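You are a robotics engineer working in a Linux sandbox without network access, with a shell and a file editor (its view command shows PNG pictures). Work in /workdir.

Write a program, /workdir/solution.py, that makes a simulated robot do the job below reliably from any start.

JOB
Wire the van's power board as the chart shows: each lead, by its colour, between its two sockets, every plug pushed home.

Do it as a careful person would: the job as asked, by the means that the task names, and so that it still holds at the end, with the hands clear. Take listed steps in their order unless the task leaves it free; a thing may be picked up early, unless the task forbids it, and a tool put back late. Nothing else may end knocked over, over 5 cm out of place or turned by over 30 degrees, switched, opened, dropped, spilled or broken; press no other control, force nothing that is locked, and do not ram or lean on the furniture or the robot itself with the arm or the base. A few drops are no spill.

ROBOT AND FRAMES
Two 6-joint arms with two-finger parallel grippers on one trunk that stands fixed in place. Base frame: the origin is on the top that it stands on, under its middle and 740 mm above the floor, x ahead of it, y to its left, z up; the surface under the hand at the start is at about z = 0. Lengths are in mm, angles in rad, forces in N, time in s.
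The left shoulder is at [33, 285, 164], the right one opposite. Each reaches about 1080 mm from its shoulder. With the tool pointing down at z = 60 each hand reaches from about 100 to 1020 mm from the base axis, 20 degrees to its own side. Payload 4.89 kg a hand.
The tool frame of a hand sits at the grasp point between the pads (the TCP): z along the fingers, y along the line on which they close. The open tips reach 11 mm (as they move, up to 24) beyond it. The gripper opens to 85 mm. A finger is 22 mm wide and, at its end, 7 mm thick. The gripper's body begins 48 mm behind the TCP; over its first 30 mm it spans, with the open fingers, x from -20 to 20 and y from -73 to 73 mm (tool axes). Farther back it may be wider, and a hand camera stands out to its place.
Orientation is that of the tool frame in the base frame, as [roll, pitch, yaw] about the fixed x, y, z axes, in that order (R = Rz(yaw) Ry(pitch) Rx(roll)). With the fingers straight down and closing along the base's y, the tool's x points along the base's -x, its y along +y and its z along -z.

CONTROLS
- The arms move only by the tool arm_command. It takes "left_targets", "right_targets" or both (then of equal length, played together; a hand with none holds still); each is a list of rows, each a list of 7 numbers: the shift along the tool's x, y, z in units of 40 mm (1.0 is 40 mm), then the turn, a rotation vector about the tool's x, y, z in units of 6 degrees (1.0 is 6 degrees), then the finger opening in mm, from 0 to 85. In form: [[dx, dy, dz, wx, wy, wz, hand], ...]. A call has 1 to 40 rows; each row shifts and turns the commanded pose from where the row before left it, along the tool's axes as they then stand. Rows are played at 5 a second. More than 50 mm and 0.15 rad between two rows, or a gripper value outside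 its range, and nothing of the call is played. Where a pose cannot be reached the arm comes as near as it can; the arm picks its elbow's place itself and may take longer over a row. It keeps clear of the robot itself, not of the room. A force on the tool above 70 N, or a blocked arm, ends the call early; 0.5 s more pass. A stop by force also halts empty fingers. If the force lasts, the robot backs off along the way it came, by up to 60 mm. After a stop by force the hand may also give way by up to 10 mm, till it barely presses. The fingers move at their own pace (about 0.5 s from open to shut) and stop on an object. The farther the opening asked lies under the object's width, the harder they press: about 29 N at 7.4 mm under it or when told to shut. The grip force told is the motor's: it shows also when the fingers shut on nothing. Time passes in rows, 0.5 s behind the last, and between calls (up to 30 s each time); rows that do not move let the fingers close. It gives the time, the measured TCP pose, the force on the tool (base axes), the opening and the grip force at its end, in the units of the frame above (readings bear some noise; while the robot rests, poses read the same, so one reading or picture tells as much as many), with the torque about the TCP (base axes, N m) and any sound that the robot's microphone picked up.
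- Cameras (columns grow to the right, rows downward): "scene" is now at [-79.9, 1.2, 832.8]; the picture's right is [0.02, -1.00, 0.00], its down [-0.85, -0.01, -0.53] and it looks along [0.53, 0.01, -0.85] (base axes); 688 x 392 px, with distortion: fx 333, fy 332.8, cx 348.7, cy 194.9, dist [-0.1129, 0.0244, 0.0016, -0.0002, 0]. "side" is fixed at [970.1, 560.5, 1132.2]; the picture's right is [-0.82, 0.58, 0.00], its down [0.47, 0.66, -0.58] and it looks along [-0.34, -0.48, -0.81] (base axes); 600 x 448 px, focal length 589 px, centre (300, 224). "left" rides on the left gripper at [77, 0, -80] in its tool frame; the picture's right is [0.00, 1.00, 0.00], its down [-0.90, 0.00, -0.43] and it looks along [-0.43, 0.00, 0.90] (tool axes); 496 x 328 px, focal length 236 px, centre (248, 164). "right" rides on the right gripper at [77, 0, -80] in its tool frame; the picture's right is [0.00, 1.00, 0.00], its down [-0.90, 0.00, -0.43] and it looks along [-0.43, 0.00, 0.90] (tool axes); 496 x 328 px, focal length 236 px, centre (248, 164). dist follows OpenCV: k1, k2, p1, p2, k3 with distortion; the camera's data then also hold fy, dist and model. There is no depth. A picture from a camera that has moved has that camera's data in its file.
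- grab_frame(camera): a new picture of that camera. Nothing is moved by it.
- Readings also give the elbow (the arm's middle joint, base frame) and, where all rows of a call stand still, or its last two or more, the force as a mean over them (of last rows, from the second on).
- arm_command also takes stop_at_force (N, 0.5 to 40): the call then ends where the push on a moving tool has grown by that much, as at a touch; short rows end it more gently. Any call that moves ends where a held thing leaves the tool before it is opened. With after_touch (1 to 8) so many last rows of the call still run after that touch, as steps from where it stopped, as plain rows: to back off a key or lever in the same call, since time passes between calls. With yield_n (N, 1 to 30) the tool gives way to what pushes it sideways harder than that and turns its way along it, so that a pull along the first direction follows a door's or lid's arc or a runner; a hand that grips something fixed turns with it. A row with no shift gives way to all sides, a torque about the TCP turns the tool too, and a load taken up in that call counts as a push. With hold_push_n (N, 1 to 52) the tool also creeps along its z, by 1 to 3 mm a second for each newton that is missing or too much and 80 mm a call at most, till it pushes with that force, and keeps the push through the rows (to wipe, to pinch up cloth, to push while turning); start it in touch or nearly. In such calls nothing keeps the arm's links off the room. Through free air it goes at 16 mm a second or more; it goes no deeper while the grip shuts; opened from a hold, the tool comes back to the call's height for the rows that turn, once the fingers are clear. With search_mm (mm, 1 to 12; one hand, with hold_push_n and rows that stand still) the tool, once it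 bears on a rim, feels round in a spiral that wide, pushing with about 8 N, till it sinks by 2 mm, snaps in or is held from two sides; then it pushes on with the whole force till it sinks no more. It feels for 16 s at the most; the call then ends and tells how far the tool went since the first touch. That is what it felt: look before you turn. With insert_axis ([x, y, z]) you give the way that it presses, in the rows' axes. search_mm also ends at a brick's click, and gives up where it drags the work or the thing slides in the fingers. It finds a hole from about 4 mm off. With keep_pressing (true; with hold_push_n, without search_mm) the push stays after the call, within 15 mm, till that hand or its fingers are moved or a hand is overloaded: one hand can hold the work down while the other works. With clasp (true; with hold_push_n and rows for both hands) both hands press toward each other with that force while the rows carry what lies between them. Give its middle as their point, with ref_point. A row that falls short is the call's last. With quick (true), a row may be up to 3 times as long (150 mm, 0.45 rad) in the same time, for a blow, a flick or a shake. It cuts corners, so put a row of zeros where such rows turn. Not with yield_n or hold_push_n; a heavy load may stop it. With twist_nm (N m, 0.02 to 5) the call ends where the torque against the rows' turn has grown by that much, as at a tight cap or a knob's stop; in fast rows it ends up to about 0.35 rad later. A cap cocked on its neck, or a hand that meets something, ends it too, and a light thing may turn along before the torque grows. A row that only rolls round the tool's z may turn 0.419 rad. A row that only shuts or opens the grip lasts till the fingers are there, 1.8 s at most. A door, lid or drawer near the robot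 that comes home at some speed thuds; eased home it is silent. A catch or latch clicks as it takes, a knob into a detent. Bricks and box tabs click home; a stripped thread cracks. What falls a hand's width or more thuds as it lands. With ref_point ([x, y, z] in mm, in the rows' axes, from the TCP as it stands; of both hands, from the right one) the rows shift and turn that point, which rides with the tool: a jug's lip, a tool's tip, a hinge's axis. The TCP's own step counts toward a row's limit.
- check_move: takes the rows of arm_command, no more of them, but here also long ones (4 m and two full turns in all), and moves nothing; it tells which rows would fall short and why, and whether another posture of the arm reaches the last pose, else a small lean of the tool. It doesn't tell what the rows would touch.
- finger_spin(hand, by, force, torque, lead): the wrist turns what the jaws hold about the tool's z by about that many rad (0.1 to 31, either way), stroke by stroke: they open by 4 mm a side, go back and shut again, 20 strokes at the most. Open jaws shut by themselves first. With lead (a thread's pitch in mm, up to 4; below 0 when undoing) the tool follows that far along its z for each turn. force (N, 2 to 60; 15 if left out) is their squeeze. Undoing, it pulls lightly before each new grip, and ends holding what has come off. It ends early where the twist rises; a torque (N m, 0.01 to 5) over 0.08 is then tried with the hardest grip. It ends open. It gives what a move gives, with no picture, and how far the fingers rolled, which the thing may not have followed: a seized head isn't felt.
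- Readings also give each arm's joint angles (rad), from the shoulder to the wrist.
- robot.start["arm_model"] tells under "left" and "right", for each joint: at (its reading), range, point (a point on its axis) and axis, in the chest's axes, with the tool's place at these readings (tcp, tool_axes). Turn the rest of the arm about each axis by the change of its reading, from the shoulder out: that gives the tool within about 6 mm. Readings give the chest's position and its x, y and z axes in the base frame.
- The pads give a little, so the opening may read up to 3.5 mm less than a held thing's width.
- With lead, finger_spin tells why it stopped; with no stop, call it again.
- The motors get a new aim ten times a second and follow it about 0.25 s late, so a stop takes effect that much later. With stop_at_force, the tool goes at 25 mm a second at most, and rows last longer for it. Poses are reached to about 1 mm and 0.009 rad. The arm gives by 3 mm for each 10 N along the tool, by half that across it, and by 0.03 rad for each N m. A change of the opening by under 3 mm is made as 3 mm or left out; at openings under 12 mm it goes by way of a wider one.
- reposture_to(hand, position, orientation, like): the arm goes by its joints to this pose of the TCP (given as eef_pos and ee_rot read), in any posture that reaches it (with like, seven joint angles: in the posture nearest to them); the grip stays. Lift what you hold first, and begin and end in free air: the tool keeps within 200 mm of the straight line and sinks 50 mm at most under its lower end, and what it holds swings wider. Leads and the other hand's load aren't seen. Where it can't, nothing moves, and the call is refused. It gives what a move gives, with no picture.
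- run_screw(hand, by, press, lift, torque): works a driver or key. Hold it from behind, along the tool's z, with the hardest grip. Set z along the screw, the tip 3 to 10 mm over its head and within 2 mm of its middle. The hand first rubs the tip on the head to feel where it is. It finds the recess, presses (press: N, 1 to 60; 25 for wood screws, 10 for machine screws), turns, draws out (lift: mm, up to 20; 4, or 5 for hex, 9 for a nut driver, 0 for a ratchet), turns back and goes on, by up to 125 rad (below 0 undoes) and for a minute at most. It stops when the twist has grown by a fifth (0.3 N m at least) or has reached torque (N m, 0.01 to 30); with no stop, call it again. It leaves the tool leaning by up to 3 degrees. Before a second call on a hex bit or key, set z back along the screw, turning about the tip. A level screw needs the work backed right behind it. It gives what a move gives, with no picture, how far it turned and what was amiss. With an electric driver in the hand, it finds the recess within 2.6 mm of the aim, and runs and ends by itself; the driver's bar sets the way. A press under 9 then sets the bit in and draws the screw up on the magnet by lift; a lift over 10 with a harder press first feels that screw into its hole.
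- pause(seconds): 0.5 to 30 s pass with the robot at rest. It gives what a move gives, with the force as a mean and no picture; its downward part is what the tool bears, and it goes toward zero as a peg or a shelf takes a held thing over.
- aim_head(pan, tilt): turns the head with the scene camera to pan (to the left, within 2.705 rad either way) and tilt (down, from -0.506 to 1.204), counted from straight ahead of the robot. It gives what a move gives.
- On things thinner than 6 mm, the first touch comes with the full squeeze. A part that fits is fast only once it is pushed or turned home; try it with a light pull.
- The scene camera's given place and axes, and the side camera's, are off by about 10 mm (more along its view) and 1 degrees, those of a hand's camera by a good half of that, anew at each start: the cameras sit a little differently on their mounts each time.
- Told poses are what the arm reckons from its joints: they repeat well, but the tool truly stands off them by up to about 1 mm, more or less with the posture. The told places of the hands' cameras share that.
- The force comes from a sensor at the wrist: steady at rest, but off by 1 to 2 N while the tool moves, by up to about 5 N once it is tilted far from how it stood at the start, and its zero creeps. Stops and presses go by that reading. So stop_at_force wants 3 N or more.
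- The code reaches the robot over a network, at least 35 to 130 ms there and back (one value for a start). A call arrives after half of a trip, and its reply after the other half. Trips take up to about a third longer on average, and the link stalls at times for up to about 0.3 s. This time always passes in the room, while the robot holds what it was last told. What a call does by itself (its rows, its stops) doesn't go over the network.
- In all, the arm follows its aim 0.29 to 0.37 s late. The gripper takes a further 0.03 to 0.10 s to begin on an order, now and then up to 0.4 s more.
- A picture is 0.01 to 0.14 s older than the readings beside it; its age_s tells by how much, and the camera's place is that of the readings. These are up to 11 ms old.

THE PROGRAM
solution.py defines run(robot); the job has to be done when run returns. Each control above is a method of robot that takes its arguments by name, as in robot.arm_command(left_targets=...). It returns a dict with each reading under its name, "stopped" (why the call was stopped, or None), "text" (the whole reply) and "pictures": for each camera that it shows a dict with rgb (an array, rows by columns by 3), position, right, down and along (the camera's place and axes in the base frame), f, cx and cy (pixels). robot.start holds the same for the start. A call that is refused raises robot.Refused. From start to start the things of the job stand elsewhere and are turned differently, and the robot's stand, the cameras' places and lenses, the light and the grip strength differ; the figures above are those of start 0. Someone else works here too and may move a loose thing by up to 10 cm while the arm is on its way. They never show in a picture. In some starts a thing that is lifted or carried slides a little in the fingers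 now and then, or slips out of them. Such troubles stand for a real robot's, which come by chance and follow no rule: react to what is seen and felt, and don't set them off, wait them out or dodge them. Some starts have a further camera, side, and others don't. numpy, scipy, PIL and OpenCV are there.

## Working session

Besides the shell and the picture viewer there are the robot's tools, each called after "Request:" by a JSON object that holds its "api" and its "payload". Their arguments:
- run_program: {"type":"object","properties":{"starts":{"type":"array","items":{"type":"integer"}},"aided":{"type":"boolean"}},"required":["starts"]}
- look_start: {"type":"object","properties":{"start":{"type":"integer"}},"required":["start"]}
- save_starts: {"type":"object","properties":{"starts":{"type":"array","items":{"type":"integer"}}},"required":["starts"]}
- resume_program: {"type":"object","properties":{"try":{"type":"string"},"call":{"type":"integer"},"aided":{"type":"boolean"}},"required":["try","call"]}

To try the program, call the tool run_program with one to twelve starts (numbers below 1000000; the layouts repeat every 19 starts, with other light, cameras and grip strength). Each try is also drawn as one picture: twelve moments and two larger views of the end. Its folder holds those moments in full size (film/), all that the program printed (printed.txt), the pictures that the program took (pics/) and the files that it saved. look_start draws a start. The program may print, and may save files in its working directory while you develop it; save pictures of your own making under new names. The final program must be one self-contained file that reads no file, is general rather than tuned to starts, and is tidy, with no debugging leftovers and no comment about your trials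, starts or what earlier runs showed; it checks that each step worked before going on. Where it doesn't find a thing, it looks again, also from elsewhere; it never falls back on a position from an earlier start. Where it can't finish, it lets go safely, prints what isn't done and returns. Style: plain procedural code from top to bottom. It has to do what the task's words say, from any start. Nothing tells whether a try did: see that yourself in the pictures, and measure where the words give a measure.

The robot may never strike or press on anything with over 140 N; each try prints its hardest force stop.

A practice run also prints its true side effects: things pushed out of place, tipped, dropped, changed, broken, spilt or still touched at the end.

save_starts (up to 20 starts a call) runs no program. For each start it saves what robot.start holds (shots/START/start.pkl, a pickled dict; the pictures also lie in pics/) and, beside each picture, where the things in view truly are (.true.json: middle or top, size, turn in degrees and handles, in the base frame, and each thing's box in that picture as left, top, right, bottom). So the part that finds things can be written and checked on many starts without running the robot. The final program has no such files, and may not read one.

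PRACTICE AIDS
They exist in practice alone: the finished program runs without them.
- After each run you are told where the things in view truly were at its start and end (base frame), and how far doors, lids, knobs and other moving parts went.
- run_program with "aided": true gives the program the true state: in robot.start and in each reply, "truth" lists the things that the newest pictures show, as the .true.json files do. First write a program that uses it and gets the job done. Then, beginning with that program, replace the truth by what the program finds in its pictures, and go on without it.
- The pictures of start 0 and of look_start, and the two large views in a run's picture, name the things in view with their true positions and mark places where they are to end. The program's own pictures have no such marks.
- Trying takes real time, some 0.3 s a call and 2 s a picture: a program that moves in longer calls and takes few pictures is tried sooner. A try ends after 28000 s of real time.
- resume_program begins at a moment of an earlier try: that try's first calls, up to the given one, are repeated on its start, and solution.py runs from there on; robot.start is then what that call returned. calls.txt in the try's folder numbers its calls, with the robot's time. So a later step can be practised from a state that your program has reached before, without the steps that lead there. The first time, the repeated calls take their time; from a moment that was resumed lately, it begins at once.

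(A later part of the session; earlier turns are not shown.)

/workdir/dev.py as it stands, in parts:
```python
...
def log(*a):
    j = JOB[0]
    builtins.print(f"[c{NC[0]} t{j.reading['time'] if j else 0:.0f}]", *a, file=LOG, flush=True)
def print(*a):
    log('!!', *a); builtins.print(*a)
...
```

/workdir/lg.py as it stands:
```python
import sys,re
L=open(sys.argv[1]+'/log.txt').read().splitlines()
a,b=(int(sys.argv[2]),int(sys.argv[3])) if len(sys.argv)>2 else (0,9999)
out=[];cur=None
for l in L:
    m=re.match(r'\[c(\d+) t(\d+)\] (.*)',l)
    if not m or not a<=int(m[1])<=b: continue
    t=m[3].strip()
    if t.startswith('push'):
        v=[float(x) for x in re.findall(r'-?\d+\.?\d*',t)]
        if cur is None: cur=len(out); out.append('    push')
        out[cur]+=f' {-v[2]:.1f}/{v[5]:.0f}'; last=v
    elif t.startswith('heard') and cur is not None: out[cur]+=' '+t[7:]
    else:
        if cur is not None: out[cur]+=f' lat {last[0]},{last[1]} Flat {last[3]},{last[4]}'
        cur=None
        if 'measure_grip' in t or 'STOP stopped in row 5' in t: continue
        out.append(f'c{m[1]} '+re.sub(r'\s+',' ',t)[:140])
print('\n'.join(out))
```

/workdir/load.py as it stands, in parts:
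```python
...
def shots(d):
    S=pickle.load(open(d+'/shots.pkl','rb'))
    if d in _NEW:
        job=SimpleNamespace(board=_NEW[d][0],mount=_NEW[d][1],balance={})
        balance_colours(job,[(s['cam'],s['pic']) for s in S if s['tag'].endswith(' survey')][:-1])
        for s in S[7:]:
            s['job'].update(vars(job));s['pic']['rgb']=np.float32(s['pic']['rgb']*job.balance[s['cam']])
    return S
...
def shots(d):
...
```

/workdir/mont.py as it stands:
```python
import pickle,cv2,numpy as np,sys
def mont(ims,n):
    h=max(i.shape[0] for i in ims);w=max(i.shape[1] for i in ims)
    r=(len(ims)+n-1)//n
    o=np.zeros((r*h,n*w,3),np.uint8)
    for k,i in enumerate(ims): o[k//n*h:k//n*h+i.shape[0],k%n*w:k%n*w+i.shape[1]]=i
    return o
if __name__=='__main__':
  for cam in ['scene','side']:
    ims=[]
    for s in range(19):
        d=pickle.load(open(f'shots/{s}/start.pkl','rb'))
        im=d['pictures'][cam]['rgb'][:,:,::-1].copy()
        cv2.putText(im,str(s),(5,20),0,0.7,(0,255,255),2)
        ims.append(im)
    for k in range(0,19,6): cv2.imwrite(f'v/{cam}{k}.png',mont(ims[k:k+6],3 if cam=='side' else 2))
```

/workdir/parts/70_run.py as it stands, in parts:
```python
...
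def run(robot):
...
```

View /workdir/v/b.png

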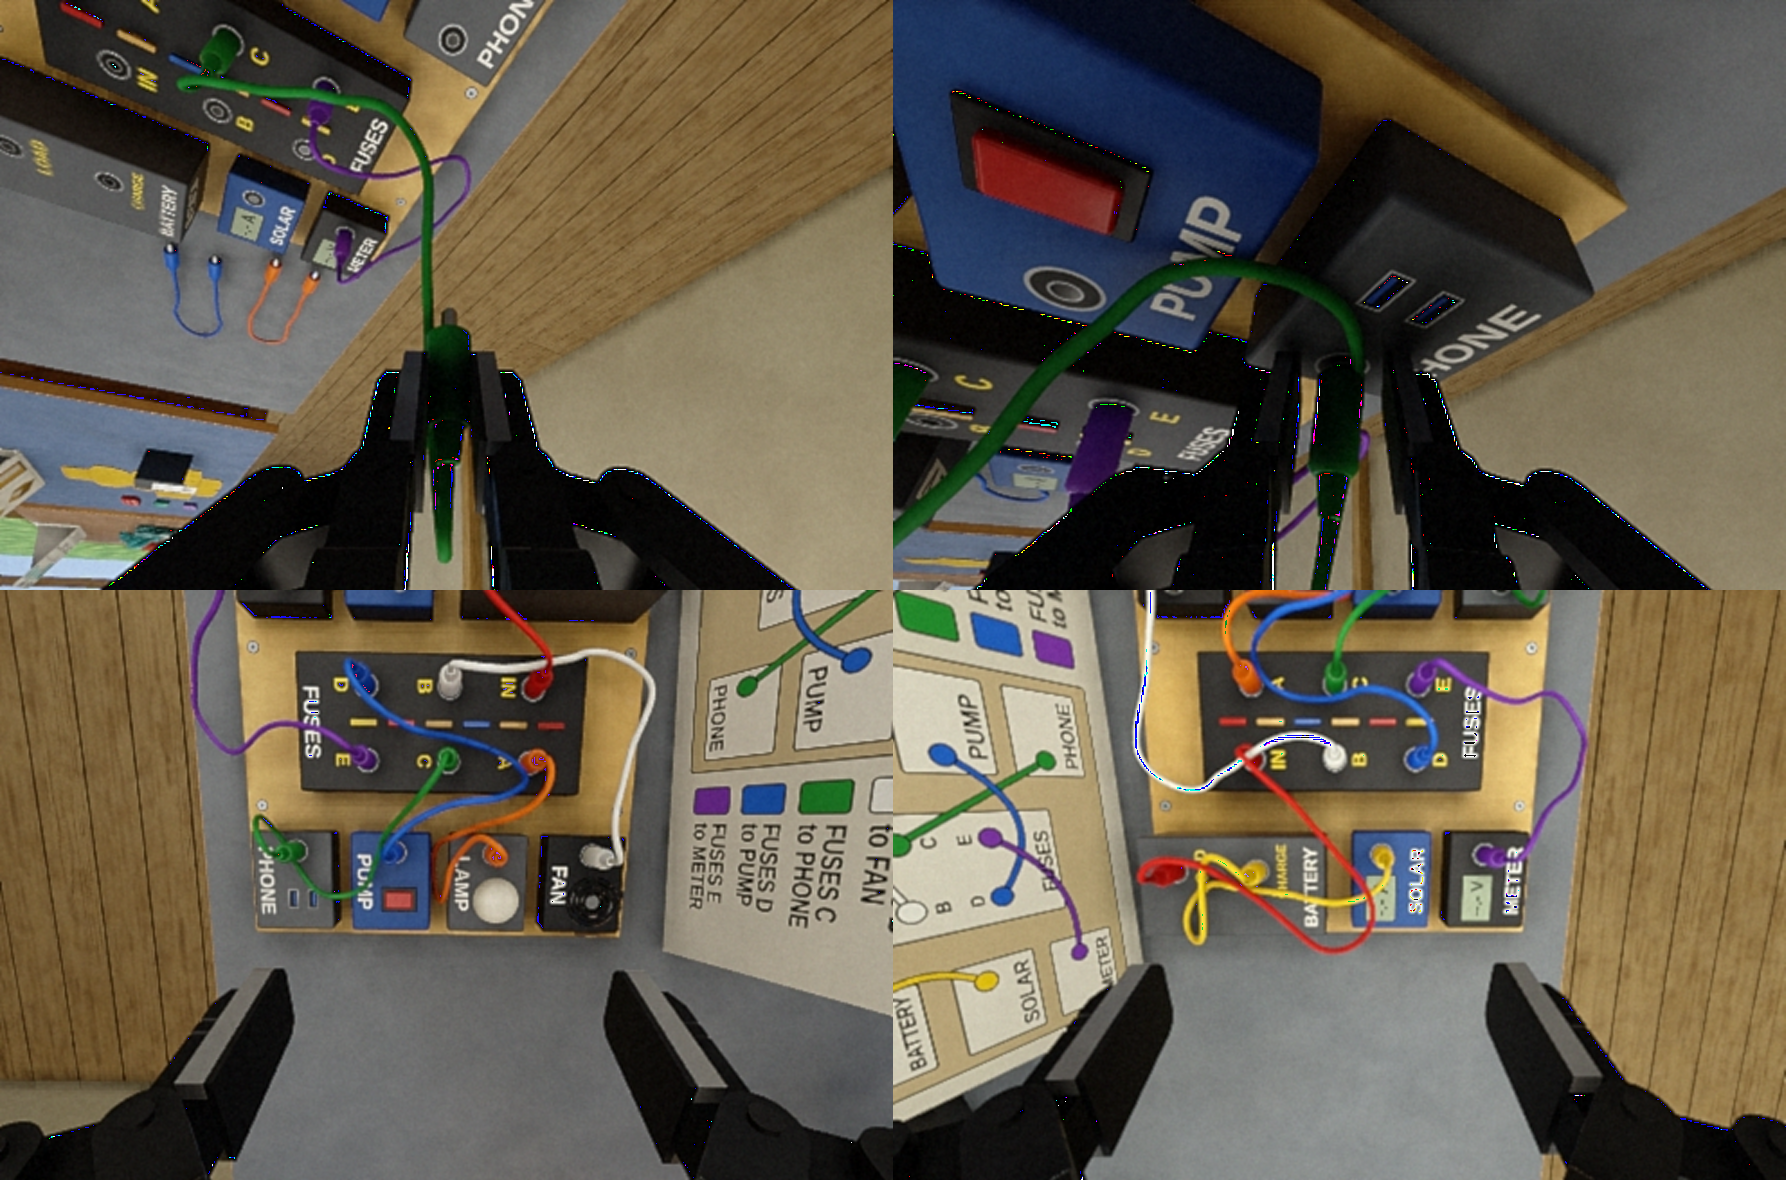

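```bash
cd /workdir && python - <<'E'
import re,glob,numpy as np
np.set_printoptions(precision=1,suppress=True,linewidth=200)
for f in sorted(glob.glob('runs/034*/log.txt')+glob.glob('runs/029*/log.txt')):
    T=open(f).read()
    print(f.split('/')[1][2:3],f.split('/')[1][9:],*re.findall(r'touch (\S+)',T))
print()
for f in sorted(glob.glob('runs/034*/log.txt')+glob.glob('runs/029*/log.txt')+glob.glob('runs/03[0-3]*/log.txt')):
    T=open(f).read()
    for blk in re.split(r'(?=\[c\d+ t\d+\] press_on_shoulder)',T)[1:]:
        blk=blk.split('   S ')[0]
        P=[[float(x) for x in re.findall(r'-?\d+\.?\d*',l.split('push')[1])] for l in blk.splitlines() if '] push' in l]
        first=next((p for p in P if p[5]>5),P[-1])
        print(f.split('/')[1],blk.split()[5],'first %.1f/%.0f'%(first[2],first[5]),'last %.1f/%.0f'%(P[-1][2],P[-1][5]),'max %.0f'%max(p[5] for p in P),re.findall('gain \S+',blk),'snap' in blk)
E
```

```text
9 101 0.3 0.8 1.3 0.7 0.3 0.7 0.4 0.6 0.6 0.8 0.5 -0.1 2.5 0.4
9 108 0.8 0.8 0.9 1.4 1.0 0.5 2.0 0.9 1.4 1.3 0.9 0.9 0.5 0.4
9 12 0.1 0.5 0.6 1.1 1.0 1.0 0.6 1.1 -0.1 0.6 1.0 0.3 0.2 0.8
9 126 0.3 0.7 2.2 0.7 -0.0 0.8 0.2 0.5 0.3 0.6 1.0 0.0 0.2 0.9
9 129 0.0 -0.2 0.2 0.5 0.1 0.7 0.1 1.0 0.4 0.2 0.5 0.3 -0.0 0.2
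9 13 0.3 0.4 0.7 0.9 1.7 0.6 1.9 1.3 0.0 0.6 0.7 -0.5 -0.1 0.8
9 130 -0.3 0.4 0.2 0.8 0.8 -0.2 -1.2 0.9 1.5 0.6 0.9 0.1 0.1 0.1
9 131 0.6 0.6 0.4 1.8 0.7 0.5 -0.0 0.8 0.7 1.0 0.8 -0.4 0.3 0.4
9 133 0.7 1.0 0.3 1.2 0.1 0.9 0.1 1.6 0.2 1.0 1.0 0.1 0.8 1.0
9 14 -0.2 0.8 0.3 0.9 -0.2 0.9 0.4 0.6 -0.0 0.7 0.9 -0.1 0.0 0.7
9 142 0.2 0.3 0.0 0.6 1.0 0.8 -0.3 0.8 -0.5 0.3 0.9 0.3 0.8 0.7
9 18 0.5 0.6 0.4 0.5 0.4 0.6 1.7 0.7 0.3 0.3 0.5 1.1 1.0 0.4
4 200 0.9 0.1 1.4 3.9 0.4 -0.1 0.7 0.3 0.4 0.2 0.7 0.6 0.7 0.6
4 201 -0.1 0.6 0.7 1.2 0.0 0.2 0.4 1.1 0.1 0.6 -0.2 0.1 0.0 0.1
4 202 0.4 0.2 0.8 1.2 -0.1 0.7 0.7 1.4 -0.2 1.1 0.9 0.1 -0.0 0.3
4 203 0.3 0.7 0.1 1.1 1.9 0.7 6.3 1.3 0.9 0.8 0.6 0.8 -0.2 0.5 0.3
4 204 0.6 0.0 0.0 0.8 0.4 0.6 -0.0 1.3 0.2 0.7 1.0 0.6 0.6 0.7
4 205 0.3 1.0 0.5 1.5 1.0 1.0 0.3 1.0 0.0 1.4 0.8 0.5 0.4 1.7
4 206 -0.1 1.1 0.7 1.1 0.8 0.8 2.5 1.6 0.8 0.8 1.3 0.5 0.6 0.9
4 207 0.6 0.6 0.5 0.9 0.8 0.7 -0.1 1.5 1.8 1.0 1.1 0.3 0.9 0.5
4 208 0.4 1.1 0.3 1.5 0.6 0.8 2.1 1.9 0.7 0.7 1.0 0.0 0.2 0.8
4 209 0.5 0.6 0.3 0.6 0.5 0.6 0.1 0.4 0.1 0.7 0.9 0.4 0.4 0.6
4 210 0.1 1.2 0.1 1.0 0.4 0.9 0.3 1.1 0.4 1.5 0.8 -0.1 0.6 0.1
4 211 0.5 0.7 1.2 1.0 0.2 0.4 0.6 0.6 0.6 0.8 0.8 0.5 0.9 1.1

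029_start108 METER first -4.2/7 last -5.4/19 max 22 [] True
029_start108 CHARGE first -4.4/7 last -5.9/20 max 20 [] True
029_start108 D first -4.6/8 last -5.3/19 max 20 [] True
029_start108 PUMP first -4.4/8 last -4.9/19 max 22 [] True
029_start108 B first -4.0/7 last -4.9/18 max 20 [] True
029_start108 FAN first -4.1/6 last -5.1/19 max 21 [] True
029_start108 LOAD first -3.7/7 last -8.4/12 max 22 [] True
029_start126 METER first -5.2/8 last -6.3/19 max 20 [] True
029_start126 PHONE first -5.6/7 last -5.4/20 max 20 [] True
029_start126 SOLAR first -4.9/9 last -5.3/19 max 23 [] True
029_start126 LAMP first -5.2/9 last -6.8/21 max 21 [] True
029_start126 FAN first -5.1/11 last -5.6/18 max 21 [] True
029_start126 LOAD first -5.3/10 last -10.0/17 max 17 [] True
029_start129 D first -5.0/9 last -5.6/21 max 21 [] True
029_start129 B first -5.6/9 last -9.5/18 max 21 [] True
029_start13 E first -5.2/8 last -5.9/22 max 22 [] True
029_start13 CHARGE first -5.2/10 last -9.7/17 max 20 [] True
029_start130 A first -5.3/9 last -9.5/20 max 20 [] True
029_start133 PHONE first -4.8/6 last -5.7/20 max 23 [] True
029_start133 SOLAR first -5.2/9 last -8.1/23 max 23 [] True
029_start133 IN first -5.8/7 last -5.6/20 max 20 [] True
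029_start133 LOAD first -5.4/10 last -9.3/17 max 19 [] True
029_start14 FAN first -4.8/5 last -5.3/19 max 20 [] True
029_start14 LOAD first -5.2/10 last -9.6/17 max 20 [] True
029_start18 E first -5.2/10 last -5.0/20 max 20 [] True
029_start18 METER first -4.8/8 last -5.6/21 max 23 [] True
029_start18 LAMP first -5.4/7 last -9.2/14 max 19 [] True
031_start3 A first -7.2/9 last -5.5/18 max 28 [] True
031_start3 LAMP first -5.8/8 last -10.5/20 max 20 [] True
032_start3 A first -7.4/9 last -9.7/18 max 22 [] True
033_start3 A first -6.5/6 last -9.6/26 max 27 ['gain -0.3'] True
033_start3 A first -7.9/9 last -9.5/23 max 23 ['gain 0.8'] True
033_start3 A first -8.2/10 last -10.6/24 max 24 ['gain 1.4'] True
033_start3 LAMP first -5.7/9 last -10.6/24 max 24 ['gain 3.0'] True
034_start200 PHONE first -5.6/8 last -9.5/31 max 34 ['gain 0.8'] True
034_start200 CHARGE first -4.9/9 last -9.6/20 max 24 ['gain 2.8'] True
034_start200 A first -5.3/9 last -16.6/5 max 22 ['gain 10.1'] True
034_start200 D first -5.2/9 last -9.7/20 max 20 ['gain 3.1'] True
034_start200 PUMP first -5.1/8 last -10.1/21 max 21 ['gain 4.3'] True
034_start201 METER first -6.2/7 last -9.9/21 max 21 ['gain 1.1'] True
034_start201 D first -6.0/7 last -10.3/20 max 20 ['gain 3.5'] True
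034_start201 PUMP first -5.1/8 last -10.1/20 max 22 ['gain 3.1'] True
034_start201 FAN first -4.7/7 last -9.4/18 max 23 ['gain 3.3'] True
034_start202 D first -5.8/9 last -9.9/20 max 22 ['gain 3.6'] True
034_start203 PHONE first -4.6/5 last -11.4/14 max 23 ['gain 3.8'] True
034_start203 D first -5.1/5 last -10.5/20 max 20 ['gain 3.4'] True
034_start203 IN first -4.6/10 last -9.5/18 max 23 ['gain 3.7'] True
034_start205 FAN first -4.7/6 last -9.5/18 max 23 ['gain 3.7'] True
034_start206 IN first -4.9/10 last -8.9/21 max 21 ['gain 3.4'] True
034_start207 C first -5.6/7 last -10.4/19 max 19 ['gain 2.3'] True
034_start207 SOLAR first -5.3/8 last -10.1/17 max 17 ['gain 3.8'] True
034_start207 A first -5.6/10 last -17.2/6 max 20 ['gain 11.4'] True
034_start207 LAMP first -5.1/10 last -14.0/6 max 23 ['gain 7.6'] True
034_start207 D first -4.5/6 last -9.3/21 max 21 ['gain 1.6'] True
034_start207 B first -5.2/5 last -10.8/22 max 22 ['gain 3.6'] True
034_start207 IN first -4.9/11 last -9.6/22 max 22 ['gain 4.0'] True
034_start208 E first -6.8/8 last -9.6/24 max 24 ['gain 2.1'] True
034_start208 CHARGE first -4.6/6 last -9.1/21 max 22 ['gain 3.1'] True
034_start208 PUMP first -5.2/9 last -10.0/20 max 23 ['gain 3.1'] True
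034_start209 SOLAR first -4.6/5 last -9.6/19 max 21 ['gain 3.4'] True
034_start209 PUMP first -4.9/6 last -10.0/20 max 20 ['gain 2.8'] True
034_start209 FAN first -5.2/6 last -9.8/19 max 19 ['gain 3.8'] True
034_start209 IN first -5.4/9 last -9.7/20 max 20 ['gain 3.7'] True
034_start211 IN first -4.9/9 last -9.2/21 max 24 ['gain 3.6'] True<stdin>:13: SyntaxWarning: invalid escape sequence '\S'
```

```bash
cd /workdir && python - <<'E'
import re,glob,numpy as np
for f in sorted(glob.glob('runs/0*/log.txt')):
    T=open(f).read()
    for blk in re.split(r'(?=\[c\d+ t\d+\] pull_out)',T)[1:]:
        blk=re.split(r'plug_in|take_free|pick_up',blk)[0]
        P=[[float(x) for x in re.findall(r'-?\d+\.?\d*',l.split('push')[1])] for l in blk.splitlines() if '] push' in l]
        print(f.split('/')[1],blk.split()[5],*['%.0f'%p[5] for p in P],re.findall('!! (.*)',blk))
E
```

```text
012_start13 PUMP ['blue lead: the fingers met something', 'blue lead: there is no room at D', 'blue lead: there is no room at D', 'blue lead: there is no room at D', 'blue lead: there is no room at D', 'blue lead: there is no room at D', 'blue lead: there is no room at D', 'blue lead: there is no room at D']
012_start7 PUMP ['blue lead: the fingers met something', 'blue lead: there is no room at D', 'blue lead: there is no room at D', 'blue lead: there is no room at D', 'blue lead: there is no room at D', 'blue lead: there is no room at D', 'blue lead: there is no room at D', 'blue lead: there is no room at D']
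012_start8 PHONE ['green lead: the fingers met something', 'green lead: there is no room at C', 'green lead: there is no room at C', 'green lead: there is no room at C', 'green lead: there is no room at C', 'green lead: there is no room at C', 'green lead: there is no room at C', 'green lead: there is no room at C']
014_start7 B -5 -12 -17 -16 -0 0 -0 -0 -2 -1 []
025_start13 SOLAR ['yellow lead: the fingers missed the plug']
025_start13 SOLAR ['yellow lead: the fingers missed the plug']
025_start13 SOLAR ['yellow lead: the fingers missed the plug']
025_start13 SOLAR ['yellow lead: the fingers missed the plug']
025_start13 SOLAR ['yellow lead: the fingers missed the plug']
025_start13 SOLAR ['yellow lead: the fingers missed the plug']
025_start13 SOLAR ['yellow lead: the fingers missed the plug']
025_start13 SOLAR ['yellow lead: the fingers missed the plug']
025_start13 SOLAR ['yellow lead: the fingers missed the plug']
025_start13 SOLAR ['yellow lead: the fingers missed the plug']
025_start13 SOLAR ['yellow lead: the fingers missed the plug']
025_start13 SOLAR ['yellow lead: the fingers missed the plug']
025_start13 SOLAR ['yellow lead: the fingers missed the plug']
025_start13 SOLAR ['yellow lead: the fingers missed the plug']
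025_start13 SOLAR ['yellow lead: the fingers missed the plug']
025_start13 SOLAR ['yellow lead: the fingers missed the plug']
025_start13 SOLAR ['yellow lead: the fingers missed the plug']
025_start13 SOLAR ['yellow lead: the fingers missed the plug']
025_start13 SOLAR ['yellow lead: the fingers missed the plug']
025_start13 SOLAR ['yellow lead: the fingers missed the plug']
025_start13 SOLAR ['yellow lead: the fingers missed the plug']
025_start13 SOLAR ['yellow lead: the fingers missed the plug']
025_start13 SOLAR ['yellow lead: the fingers missed the plug']
025_start13 SOLAR ['yellow lead: the fingers missed the plug']
025_start13 SOLAR ['yellow lead: the fingers missed the plug']
025_start13 SOLAR ['yellow lead: the fingers missed the plug']
025_start13 SOLAR ['yellow lead: the fingers missed the plug']
025_start13 SOLAR ['yellow lead: the fingers missed the plug']
025_start13 SOLAR ['yellow lead: the fingers missed the plug']
025_start13 SOLAR ['yellow lead: the fingers missed the plug']
025_start13 A ['orange lead: the fingers missed the plug']
025_start13 A ['orange lead: the fingers missed the plug']
025_start13 A ['orange lead: the fingers missed the plug']
025_start13 A ['orange lead: the fingers missed the plug']
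025_start13 A ['orange lead: the fingers missed the plug']
025_start13 A ['orange lead: the fingers missed the plug']
025_start13 A ['orange lead: the fingers missed the plug']
025_start13 A ['orange lead: the fingers missed the plug']
025_start13 A ['orange lead: the fingers missed the plug']
025_start13 A ['orange lead: the fingers missed the plug']
025_start13 A ['orange lead: the fingers missed the plug']
025_start13 A ['orange lead: the fingers missed the plug']
025_start13 A ['orange lead: the fingers missed the plug']
025_start13 A ['orange lead: the fingers missed the plug']
025_start13 A ['orange lead: the fingers missed the plug']
025_start13 A ['orange lead: the fingers missed the plug']
025_start13 A ['orange lead: the fingers missed the plug']
025_start13 A ['orange lead: the fingers missed the plug']
025_start13 A ['orange lead: the fingers missed the plug']
025_start13 A ['orange lead: the fingers missed the plug']
025_start13 A ['orange lead: the fingers missed the plug']
025_start13 A ['orange lead: the fingers missed the plug']
025_start13 A ['orange lead: the fingers missed the plug']
025_start13 A ['orange lead: the fingers missed the plug']
025_start13 A ['orange lead: the fingers missed the plug']
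025_start13 A ['orange lead: the fingers missed the plug']
025_start13 A ['orange lead: the fingers missed the plug']
025_start13 A ['orange lead: the fingers missed the plug']
025_start13 A ['orange lead: the fingers missed the plug']
025_start13 SOLAR ['yellow lead: the fingers missed the plug']
025_start13 SOLAR ['yellow lead: the fingers missed the plug']
025_start13 SOLAR ['yellow lead: the fingers missed the plug']
025_start13 SOLAR ['yellow lead: the fingers missed the plug']
025_start13 SOLAR ['yellow lead: the fingers missed the plug']
025_start13 SOLAR ['yellow lead: the fingers missed the plug']
025_start13 A ['orange lead: the fingers missed the plug']
025_start13 A ['orange lead: the fingers missed the plug']
025_start13 A ['orange lead: the fingers missed the plug']
025_start13 A ['orange lead: the fingers missed the plug']
025_start13 A ['orange lead: the fingers missed the plug']
025_start13 A ['orange lead: the fingers missed the plug']
025_start13 SOLAR ['yellow lead: the fingers missed the plug']
025_start13 SOLAR ['yellow lead: the fingers missed the plug']
025_start13 SOLAR ['yellow lead: the fingers missed the plug']
025_start13 SOLAR ['yellow lead: the fingers missed the plug']
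025_start13 SOLAR ['yellow lead: the fingers missed the plug']
025_start13 SOLAR ['yellow lead: the fingers missed the plug']
025_start13 A ['orange lead: the fingers missed the plug']
025_start13 A ['orange lead: the fingers missed the plug']
025_start13 A ['orange lead: the fingers missed the plug']
025_start13 A ['orange lead: the fingers missed the plug']
025_start13 A ['orange lead: the fingers missed the plug']
025_start13 A ['orange lead: the fingers missed the plug', 'Not wired: orange, yellow']
033_start3 A -6 -0 -1 -1 -1 -1 -1 -1 -1 -1 []
033_start3 A -5 -12 -0 -0 -1 -1 -1 -1 -1 -1 []
033_start3 A -5 -11 0 -1 -1 -1 -1 -1 -1 -1 []
```

```bash
cd /workdir && grep -n '!!' runs/034*/log.txt | cut -c1-150; python - <<'E'
import re,subprocess
for s,w in ((203,(45,45)),(207,(8,30)),(200,(10,12))):
    T=open(f'runs/034_start{s}/log.txt').read()
    c=int(re.search(r'\[c(\d+) t\d+\] !!',T)[1])
    print(s); print(subprocess.run(f'python lg.py runs/034_start{s} {c-w[0]} {c+w[1]}',shell=True,capture_output=True,text=True).stdout)
E
```

```text
runs/034_start200/log.txt:224:[c438 t879] !! blue lead: the hanging plug has moved
runs/034_start200/log.txt:370:[c690 t1374] !! All leads are wired.
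runs/034_start201/log.txt:334:[c616 t1218] !! All leads are wired.
runs/034_start202/log.txt:319:[c588 t1201] !! All leads are wired.
runs/034_start203/log.txt:171:[c363 t690] !! orange lead: a plug slipped out of the fingers
runs/034_start203/log.txt:414:[c773 t1436] !! All leads are wired.
runs/034_start204/log.txt:310:[c561 t1129] !! All leads are wired.
runs/034_start205/log.txt:313:[c572 t1134] !! All leads are wired.
runs/034_start206/log.txt:326:[c619 t1280] !! All leads are wired.
runs/034_start207/log.txt:225:[c420 t796] !! blue lead: the plug is no longer where it was
runs/034_start207/log.txt:228:[c425 t810] !! blue lead: the plug is no longer where it was
runs/034_start207/log.txt:231:[c430 t824] !! blue lead: the plug is no longer where it was
runs/034_start207/log.txt:391:[c721 t1392] !! All leads are wired.
runs/034_start208/log.txt:333:[c613 t1220] !! All leads are wired.
runs/034_start209/log.txt:334:[c616 t1228] !! All leads are wired.
runs/034_start210/log.txt:308:[c569 t1128] !! All leads are wired.
runs/034_start211/log.txt:326:[c595 t1179] !! All leads are wired.
203
c318 take_free_plug orange shot 56
c322 hangs [-17.2 6.7 22.4] [ -8.6 -37.3] [70.7 81.5]
c326 grasp right width 13.2 30.3 at [471.3 106.6 231.7] [270. -21.] err [-1.2 -2. 0.5] [-0.3 0. -0.6]
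c327 let_hang orange right shot 59
c331 take_free_plug orange shot 59
c335 hangs [-16. 10.3 20.7] [-13.8 -30.7] [72.6 82.2]
c339 grasp right width 14.0 30.9 at [472.7 109.7 230.6] [300. -21.] err [-0. -0.5 -1.1] [-0.2 0.9 0.2]
c340 let_hang orange right shot 62
c345 take_free_plug orange shot 62
c349 hangs [-16.9 10.4 19.7] [-15.2 -30.4] [73.6 82.7]
c353 grasp right width 13.6 30.6 at [472. 110.2 229.7] [300. -21.] err [-0.1 0.7 0.5] [-0.3 0.3 -0. ]
c354 plug_in orange right A shot 65
c356 true-believed grip right [-0.8 1.1 8.1] tilt 11 shot 65
c357 true-believed grip left [ 0. -0.4 0. ] tilt 2 shot 66
c357 true-believed grip right [-0.8 1.1 8.1] tilt 11 shot 66
c361 touch 6.3
c363 !! orange lead: a plug slipped out of the fingers
c364 take_free_plug orange shot 67
c371 hangs [-13.3 17.9 18.3] [-15.1 -27.2] [74.8 82.8]
c375 grasp right width 13.2 30.6 at [475.5 117.6 228. ] [300. -21.] err [-0.2 0.8 -2. ] [-0.3 0.1 -0.1]
c376 plug_in orange right A shot 70
c378 true-believed grip right [-5. 0.3 6.4] tilt 5 shot 70
c379 true-believed grip left [ 0.4 0.7 -0.1] tilt 2 shot 71
c379 true-believed grip right [-5. 0.3 6.4] tilt 5 shot 71
c383 touch 1.3
    push -1.2/0 0.2/3 0.3/7 0.3/13 lat 0.0,0.0 Flat -0.8,-2.1
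c391 out [ 0.5 -0.1 1.1] w 13.2
    push -0.9/-0 0.4/3 0.4/6 0.4/12 lat 0.0,0.0 Flat -0.5,-1.4
c398 out [ 1.1 -1.5 1. ] w 13.2
    push -0.4/-0 0.3/0 0.4/6 0.4/8 0.6/15 lat 0.0,0.0 Flat -2.6,-0.3
c406 out [0.1 0.7 0.9] w 13.2

207
c412 S home
c415 pick_up blue shot 62
c418 plugs [ 501.2 -334.1] s0.72 c0.00 [ 457.4 -333.6] s0.71 c0.00
c420 !! blue lead: the plug is no longer where it was
c421 pick_up blue shot 64
c423 plugs [ 501.1 -334.4] s0.71 c0.00 [ 457.3 -333.9] s0.71 c0.00
c425 !! blue lead: the plug is no longer where it was
c426 pick_up blue shot 66
c428 plugs [ 501. -334.1] s0.72 c0.00 [ 457.3 -333.7] s0.71 c0.00
c430 !! blue lead: the plug is no longer where it was
c431 pick_up blue shot 68
c433 plugs [ 501.2 -334.1] s0.72 c0.00 [ 457.2 -333.7] s0.71 c0.00
c439 grasp right width 14.0 28.9 at [ 457.6 -333.6 1. ] [89.4 0. ] err [-1.3 0.4 1.8] [-0.1 0.2 0.1]
c440 take_free_plug blue shot 70
c446 hangs [12.5 10.2 25.3] [-2.2 -2.2] [76.2 78.5]
c450 grasp left width 13.3 28.8 at [ 551.7 -340. 235.4] [110. -30.] err [0.5 0.5 0.6] [-0.2 -0.3 0.1]

200
c428 let_hang blue right shot 67
c432 take_free_plug blue shot 67
c436 hangs [-28. 24.7 6.3] [-13.1 -22.7] [71. 37.5]
c438 !! blue lead: the hanging plug has moved
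c439 take_free_plug blue shot 70
c443 hangs [-29.8 19.8 8.9] [ 0.8 14.1] [71.8 59.8]
c447 grasp right width 13.1 29.4 at [459. 220. 219.1] [270. -45.] err [ 0.5 0.8 -1. ] [-0.3 0.1 -1.1]
c448 plug_in blue right D shot 73
```

```bash
cd /workdir && cat load.py; python lg.py runs/034_start203 300 318; python lg.py runs/034_start203 406 480; python - <<'E'
exec(open('load.py').read())
S=shots('runs/034_start207');T=shots('runs/034_start203')
ims=[cv2.resize(np.uint8(np.clip(s['pic']['rgb'],0,255))[:,:,::-1],None,fx=1.3,fy=1.3,interpolation=cv2.INTER_CUBIC) for s in [S[62],S[63],S[69],T[56],T[57],T[64],T[65],T[66],T[71]]]
cv2.imwrite('v/b.png',mont(ims,3))
for i in (56,57,58,62,63,64,65,69,70):
    print(i,[(t['centre'],t.get('tilt')) for t in T[i]['truth'] if t['name']=='orange plug'])
E
```

```text
import glob,pickle,time,json,sys
for f in sorted(glob.glob('/workdir/parts/*.py')): exec(open(f).read())
np.set_printoptions(suppress=True,precision=2,linewidth=200)
from mont import mont
def J(s): return new_job(SimpleNamespace(start=pickle.load(open(f'/workdir/shots/{s%19}/start.pkl','rb'))))
import os
_NEW=pickle.load(open('/workdir/newcal.pkl','rb'))
def shots(d):
    S=pickle.load(open(d+'/shots.pkl','rb'))
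    if d in _NEW:
        job=SimpleNamespace(board=_NEW[d][0],mount=_NEW[d][1],balance={})
        balance_colours(job,[(s['cam'],s['pic']) for s in S if s['tag'].endswith(' survey')][:-1])
        for s in S[7:]:
            s['job'].update(vars(job));s['pic']['rgb']=np.float32(s['pic']['rgb']*job.balance[s['cam']])
    return S
AUG=os.environ.get('AUG','')
_shots=shots
def shots(d):
    S=_shots(d);r=np.random.default_rng(0)
    for s in S[7:]:
        x=np.float32(s['pic']['rgb'])
        if AUG=='hi': x=np.minimum(x*min(1.4,200/np.median(S[9]['pic']['rgb']) if s is S[7] else G),255) if 0 else x
        if s is S[7]: G=np.median(S[9]['pic']['rgb'])
        if AUG=='hi': x=np.minimum(x*min(1.25,195/G)+8,255)
        if AUG=='lo': x=np.maximum(cv2.GaussianBlur(x,(0,0),.9)*max(.7,80/G)+r.normal(0,2.5,x.shape),0)
        s['pic']['rgb']=np.float32(x)
    return S
c302 grasp right width 13.2 30.8 at [ 563.9 -408.9 6.5] [271.9 30. ] err [-0.1 -0.8 1. ] [-0.1 0. -0.3]
c303 take_free_plug orange shot 53
c309 hangs [ -8.8 -15.2 19.8] [ 2. -1.3] [74.1 69.8]
c313 grasp left width 14.0 31.1 at [ 480.3 -375.6 230. ] [110. -33.] err [ 0.1 0.9 -1. ] [-0.4 0.1 -0.7]
c314 let_hang orange right shot 56
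c318 take_free_plug orange shot 56
c406 out [0.1 0.7 0.9] w 13.2
    push -0.4/0 0.4/1 0.5/7 0.5/14 lat 0.0,0.0 Flat -2.7,-1.7
c413 out [1.4 0.3 0.9] w 13.2
    push -1.1/0 0.3/2 0.4/6 0.4/10 0.4/15 lat 0.0,0.0 Flat -1.6,-1.8
c421 out [-1.2 -1.1 1. ] w 13.2
    push -1.3/1 0.2/3 0.3/8 0.3/11 0.4/16 lat 0.0,0.0 Flat -2.2,-0.7
c429 out [ 1.7 -3. 1.1] w 13.2
    push -1.2/-0 0.4/1 0.5/6 0.5/12 lat 0.0,0.0 Flat -0.8,-0.4
c436 out [-1.5 1. 1. ] w 13.2
    push -1.2/-1 0.4/3 0.5/7 0.6/10 0.6/15 lat 0.0,0.0 Flat -0.9,-0.6
c444 out [ 2. -1.6 0.9] w 13.2
    push -0.8/1 0.2/4 0.3/7 0.3/13 lat 0.0,0.0 Flat -0.9,-0.9
c451 out [ 0.3 -2.6 1.1] w 13.2
    push -1.1/0 1.1/-0 1.6/3 2.7/5 4.1/7 4.8/10 5.3/12 6.0/14 snap 8.9/11 9.8/14 lat 0.0,0.0 Flat 0.6,-1.4
c464 gain 3.8
c464 in [ 0.6 1.5 -8.4] w 13.2
c464 depth 9.8 home
c468 plug_in orange left LAMP shot 73
c470 true-believed grip left [ 0.1 0.4 -0. ] tilt 1 shot 73
c475 touch 0.9
    push -0.9/0 0.7/2
56 [([489.0, 144.0, 496.0], 2), ([471.0, 106.0, 232.0], 43)]
57 [([489.0, 144.0, 496.0], 2), ([471.0, 108.0, 232.0], 42)]
58 [([489.0, 144.0, 496.0], 2), ([471.0, 108.0, 232.0], 42)]
62 [([488.0, 144.0, 496.0], 2), ([472.0, 111.0, 230.0], 37)]
63 [([488.0, 144.0, 496.0], 2), ([472.0, 111.0, 230.0], 37)]
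64 [([488.0, 144.0, 496.0], 2), ([472.0, 111.0, 230.0], 37)]
65 [([355.0, -47.0, 315.0], 2), ([423.0, -121.0, 254.0], 11)]
69 [([487.0, 145.0, 497.0], 2), ([476.0, 119.0, 228.0], 33)]
70 [([363.0, -39.0, 315.0], 2), ([424.0, -118.0, 259.0], 5)]
```

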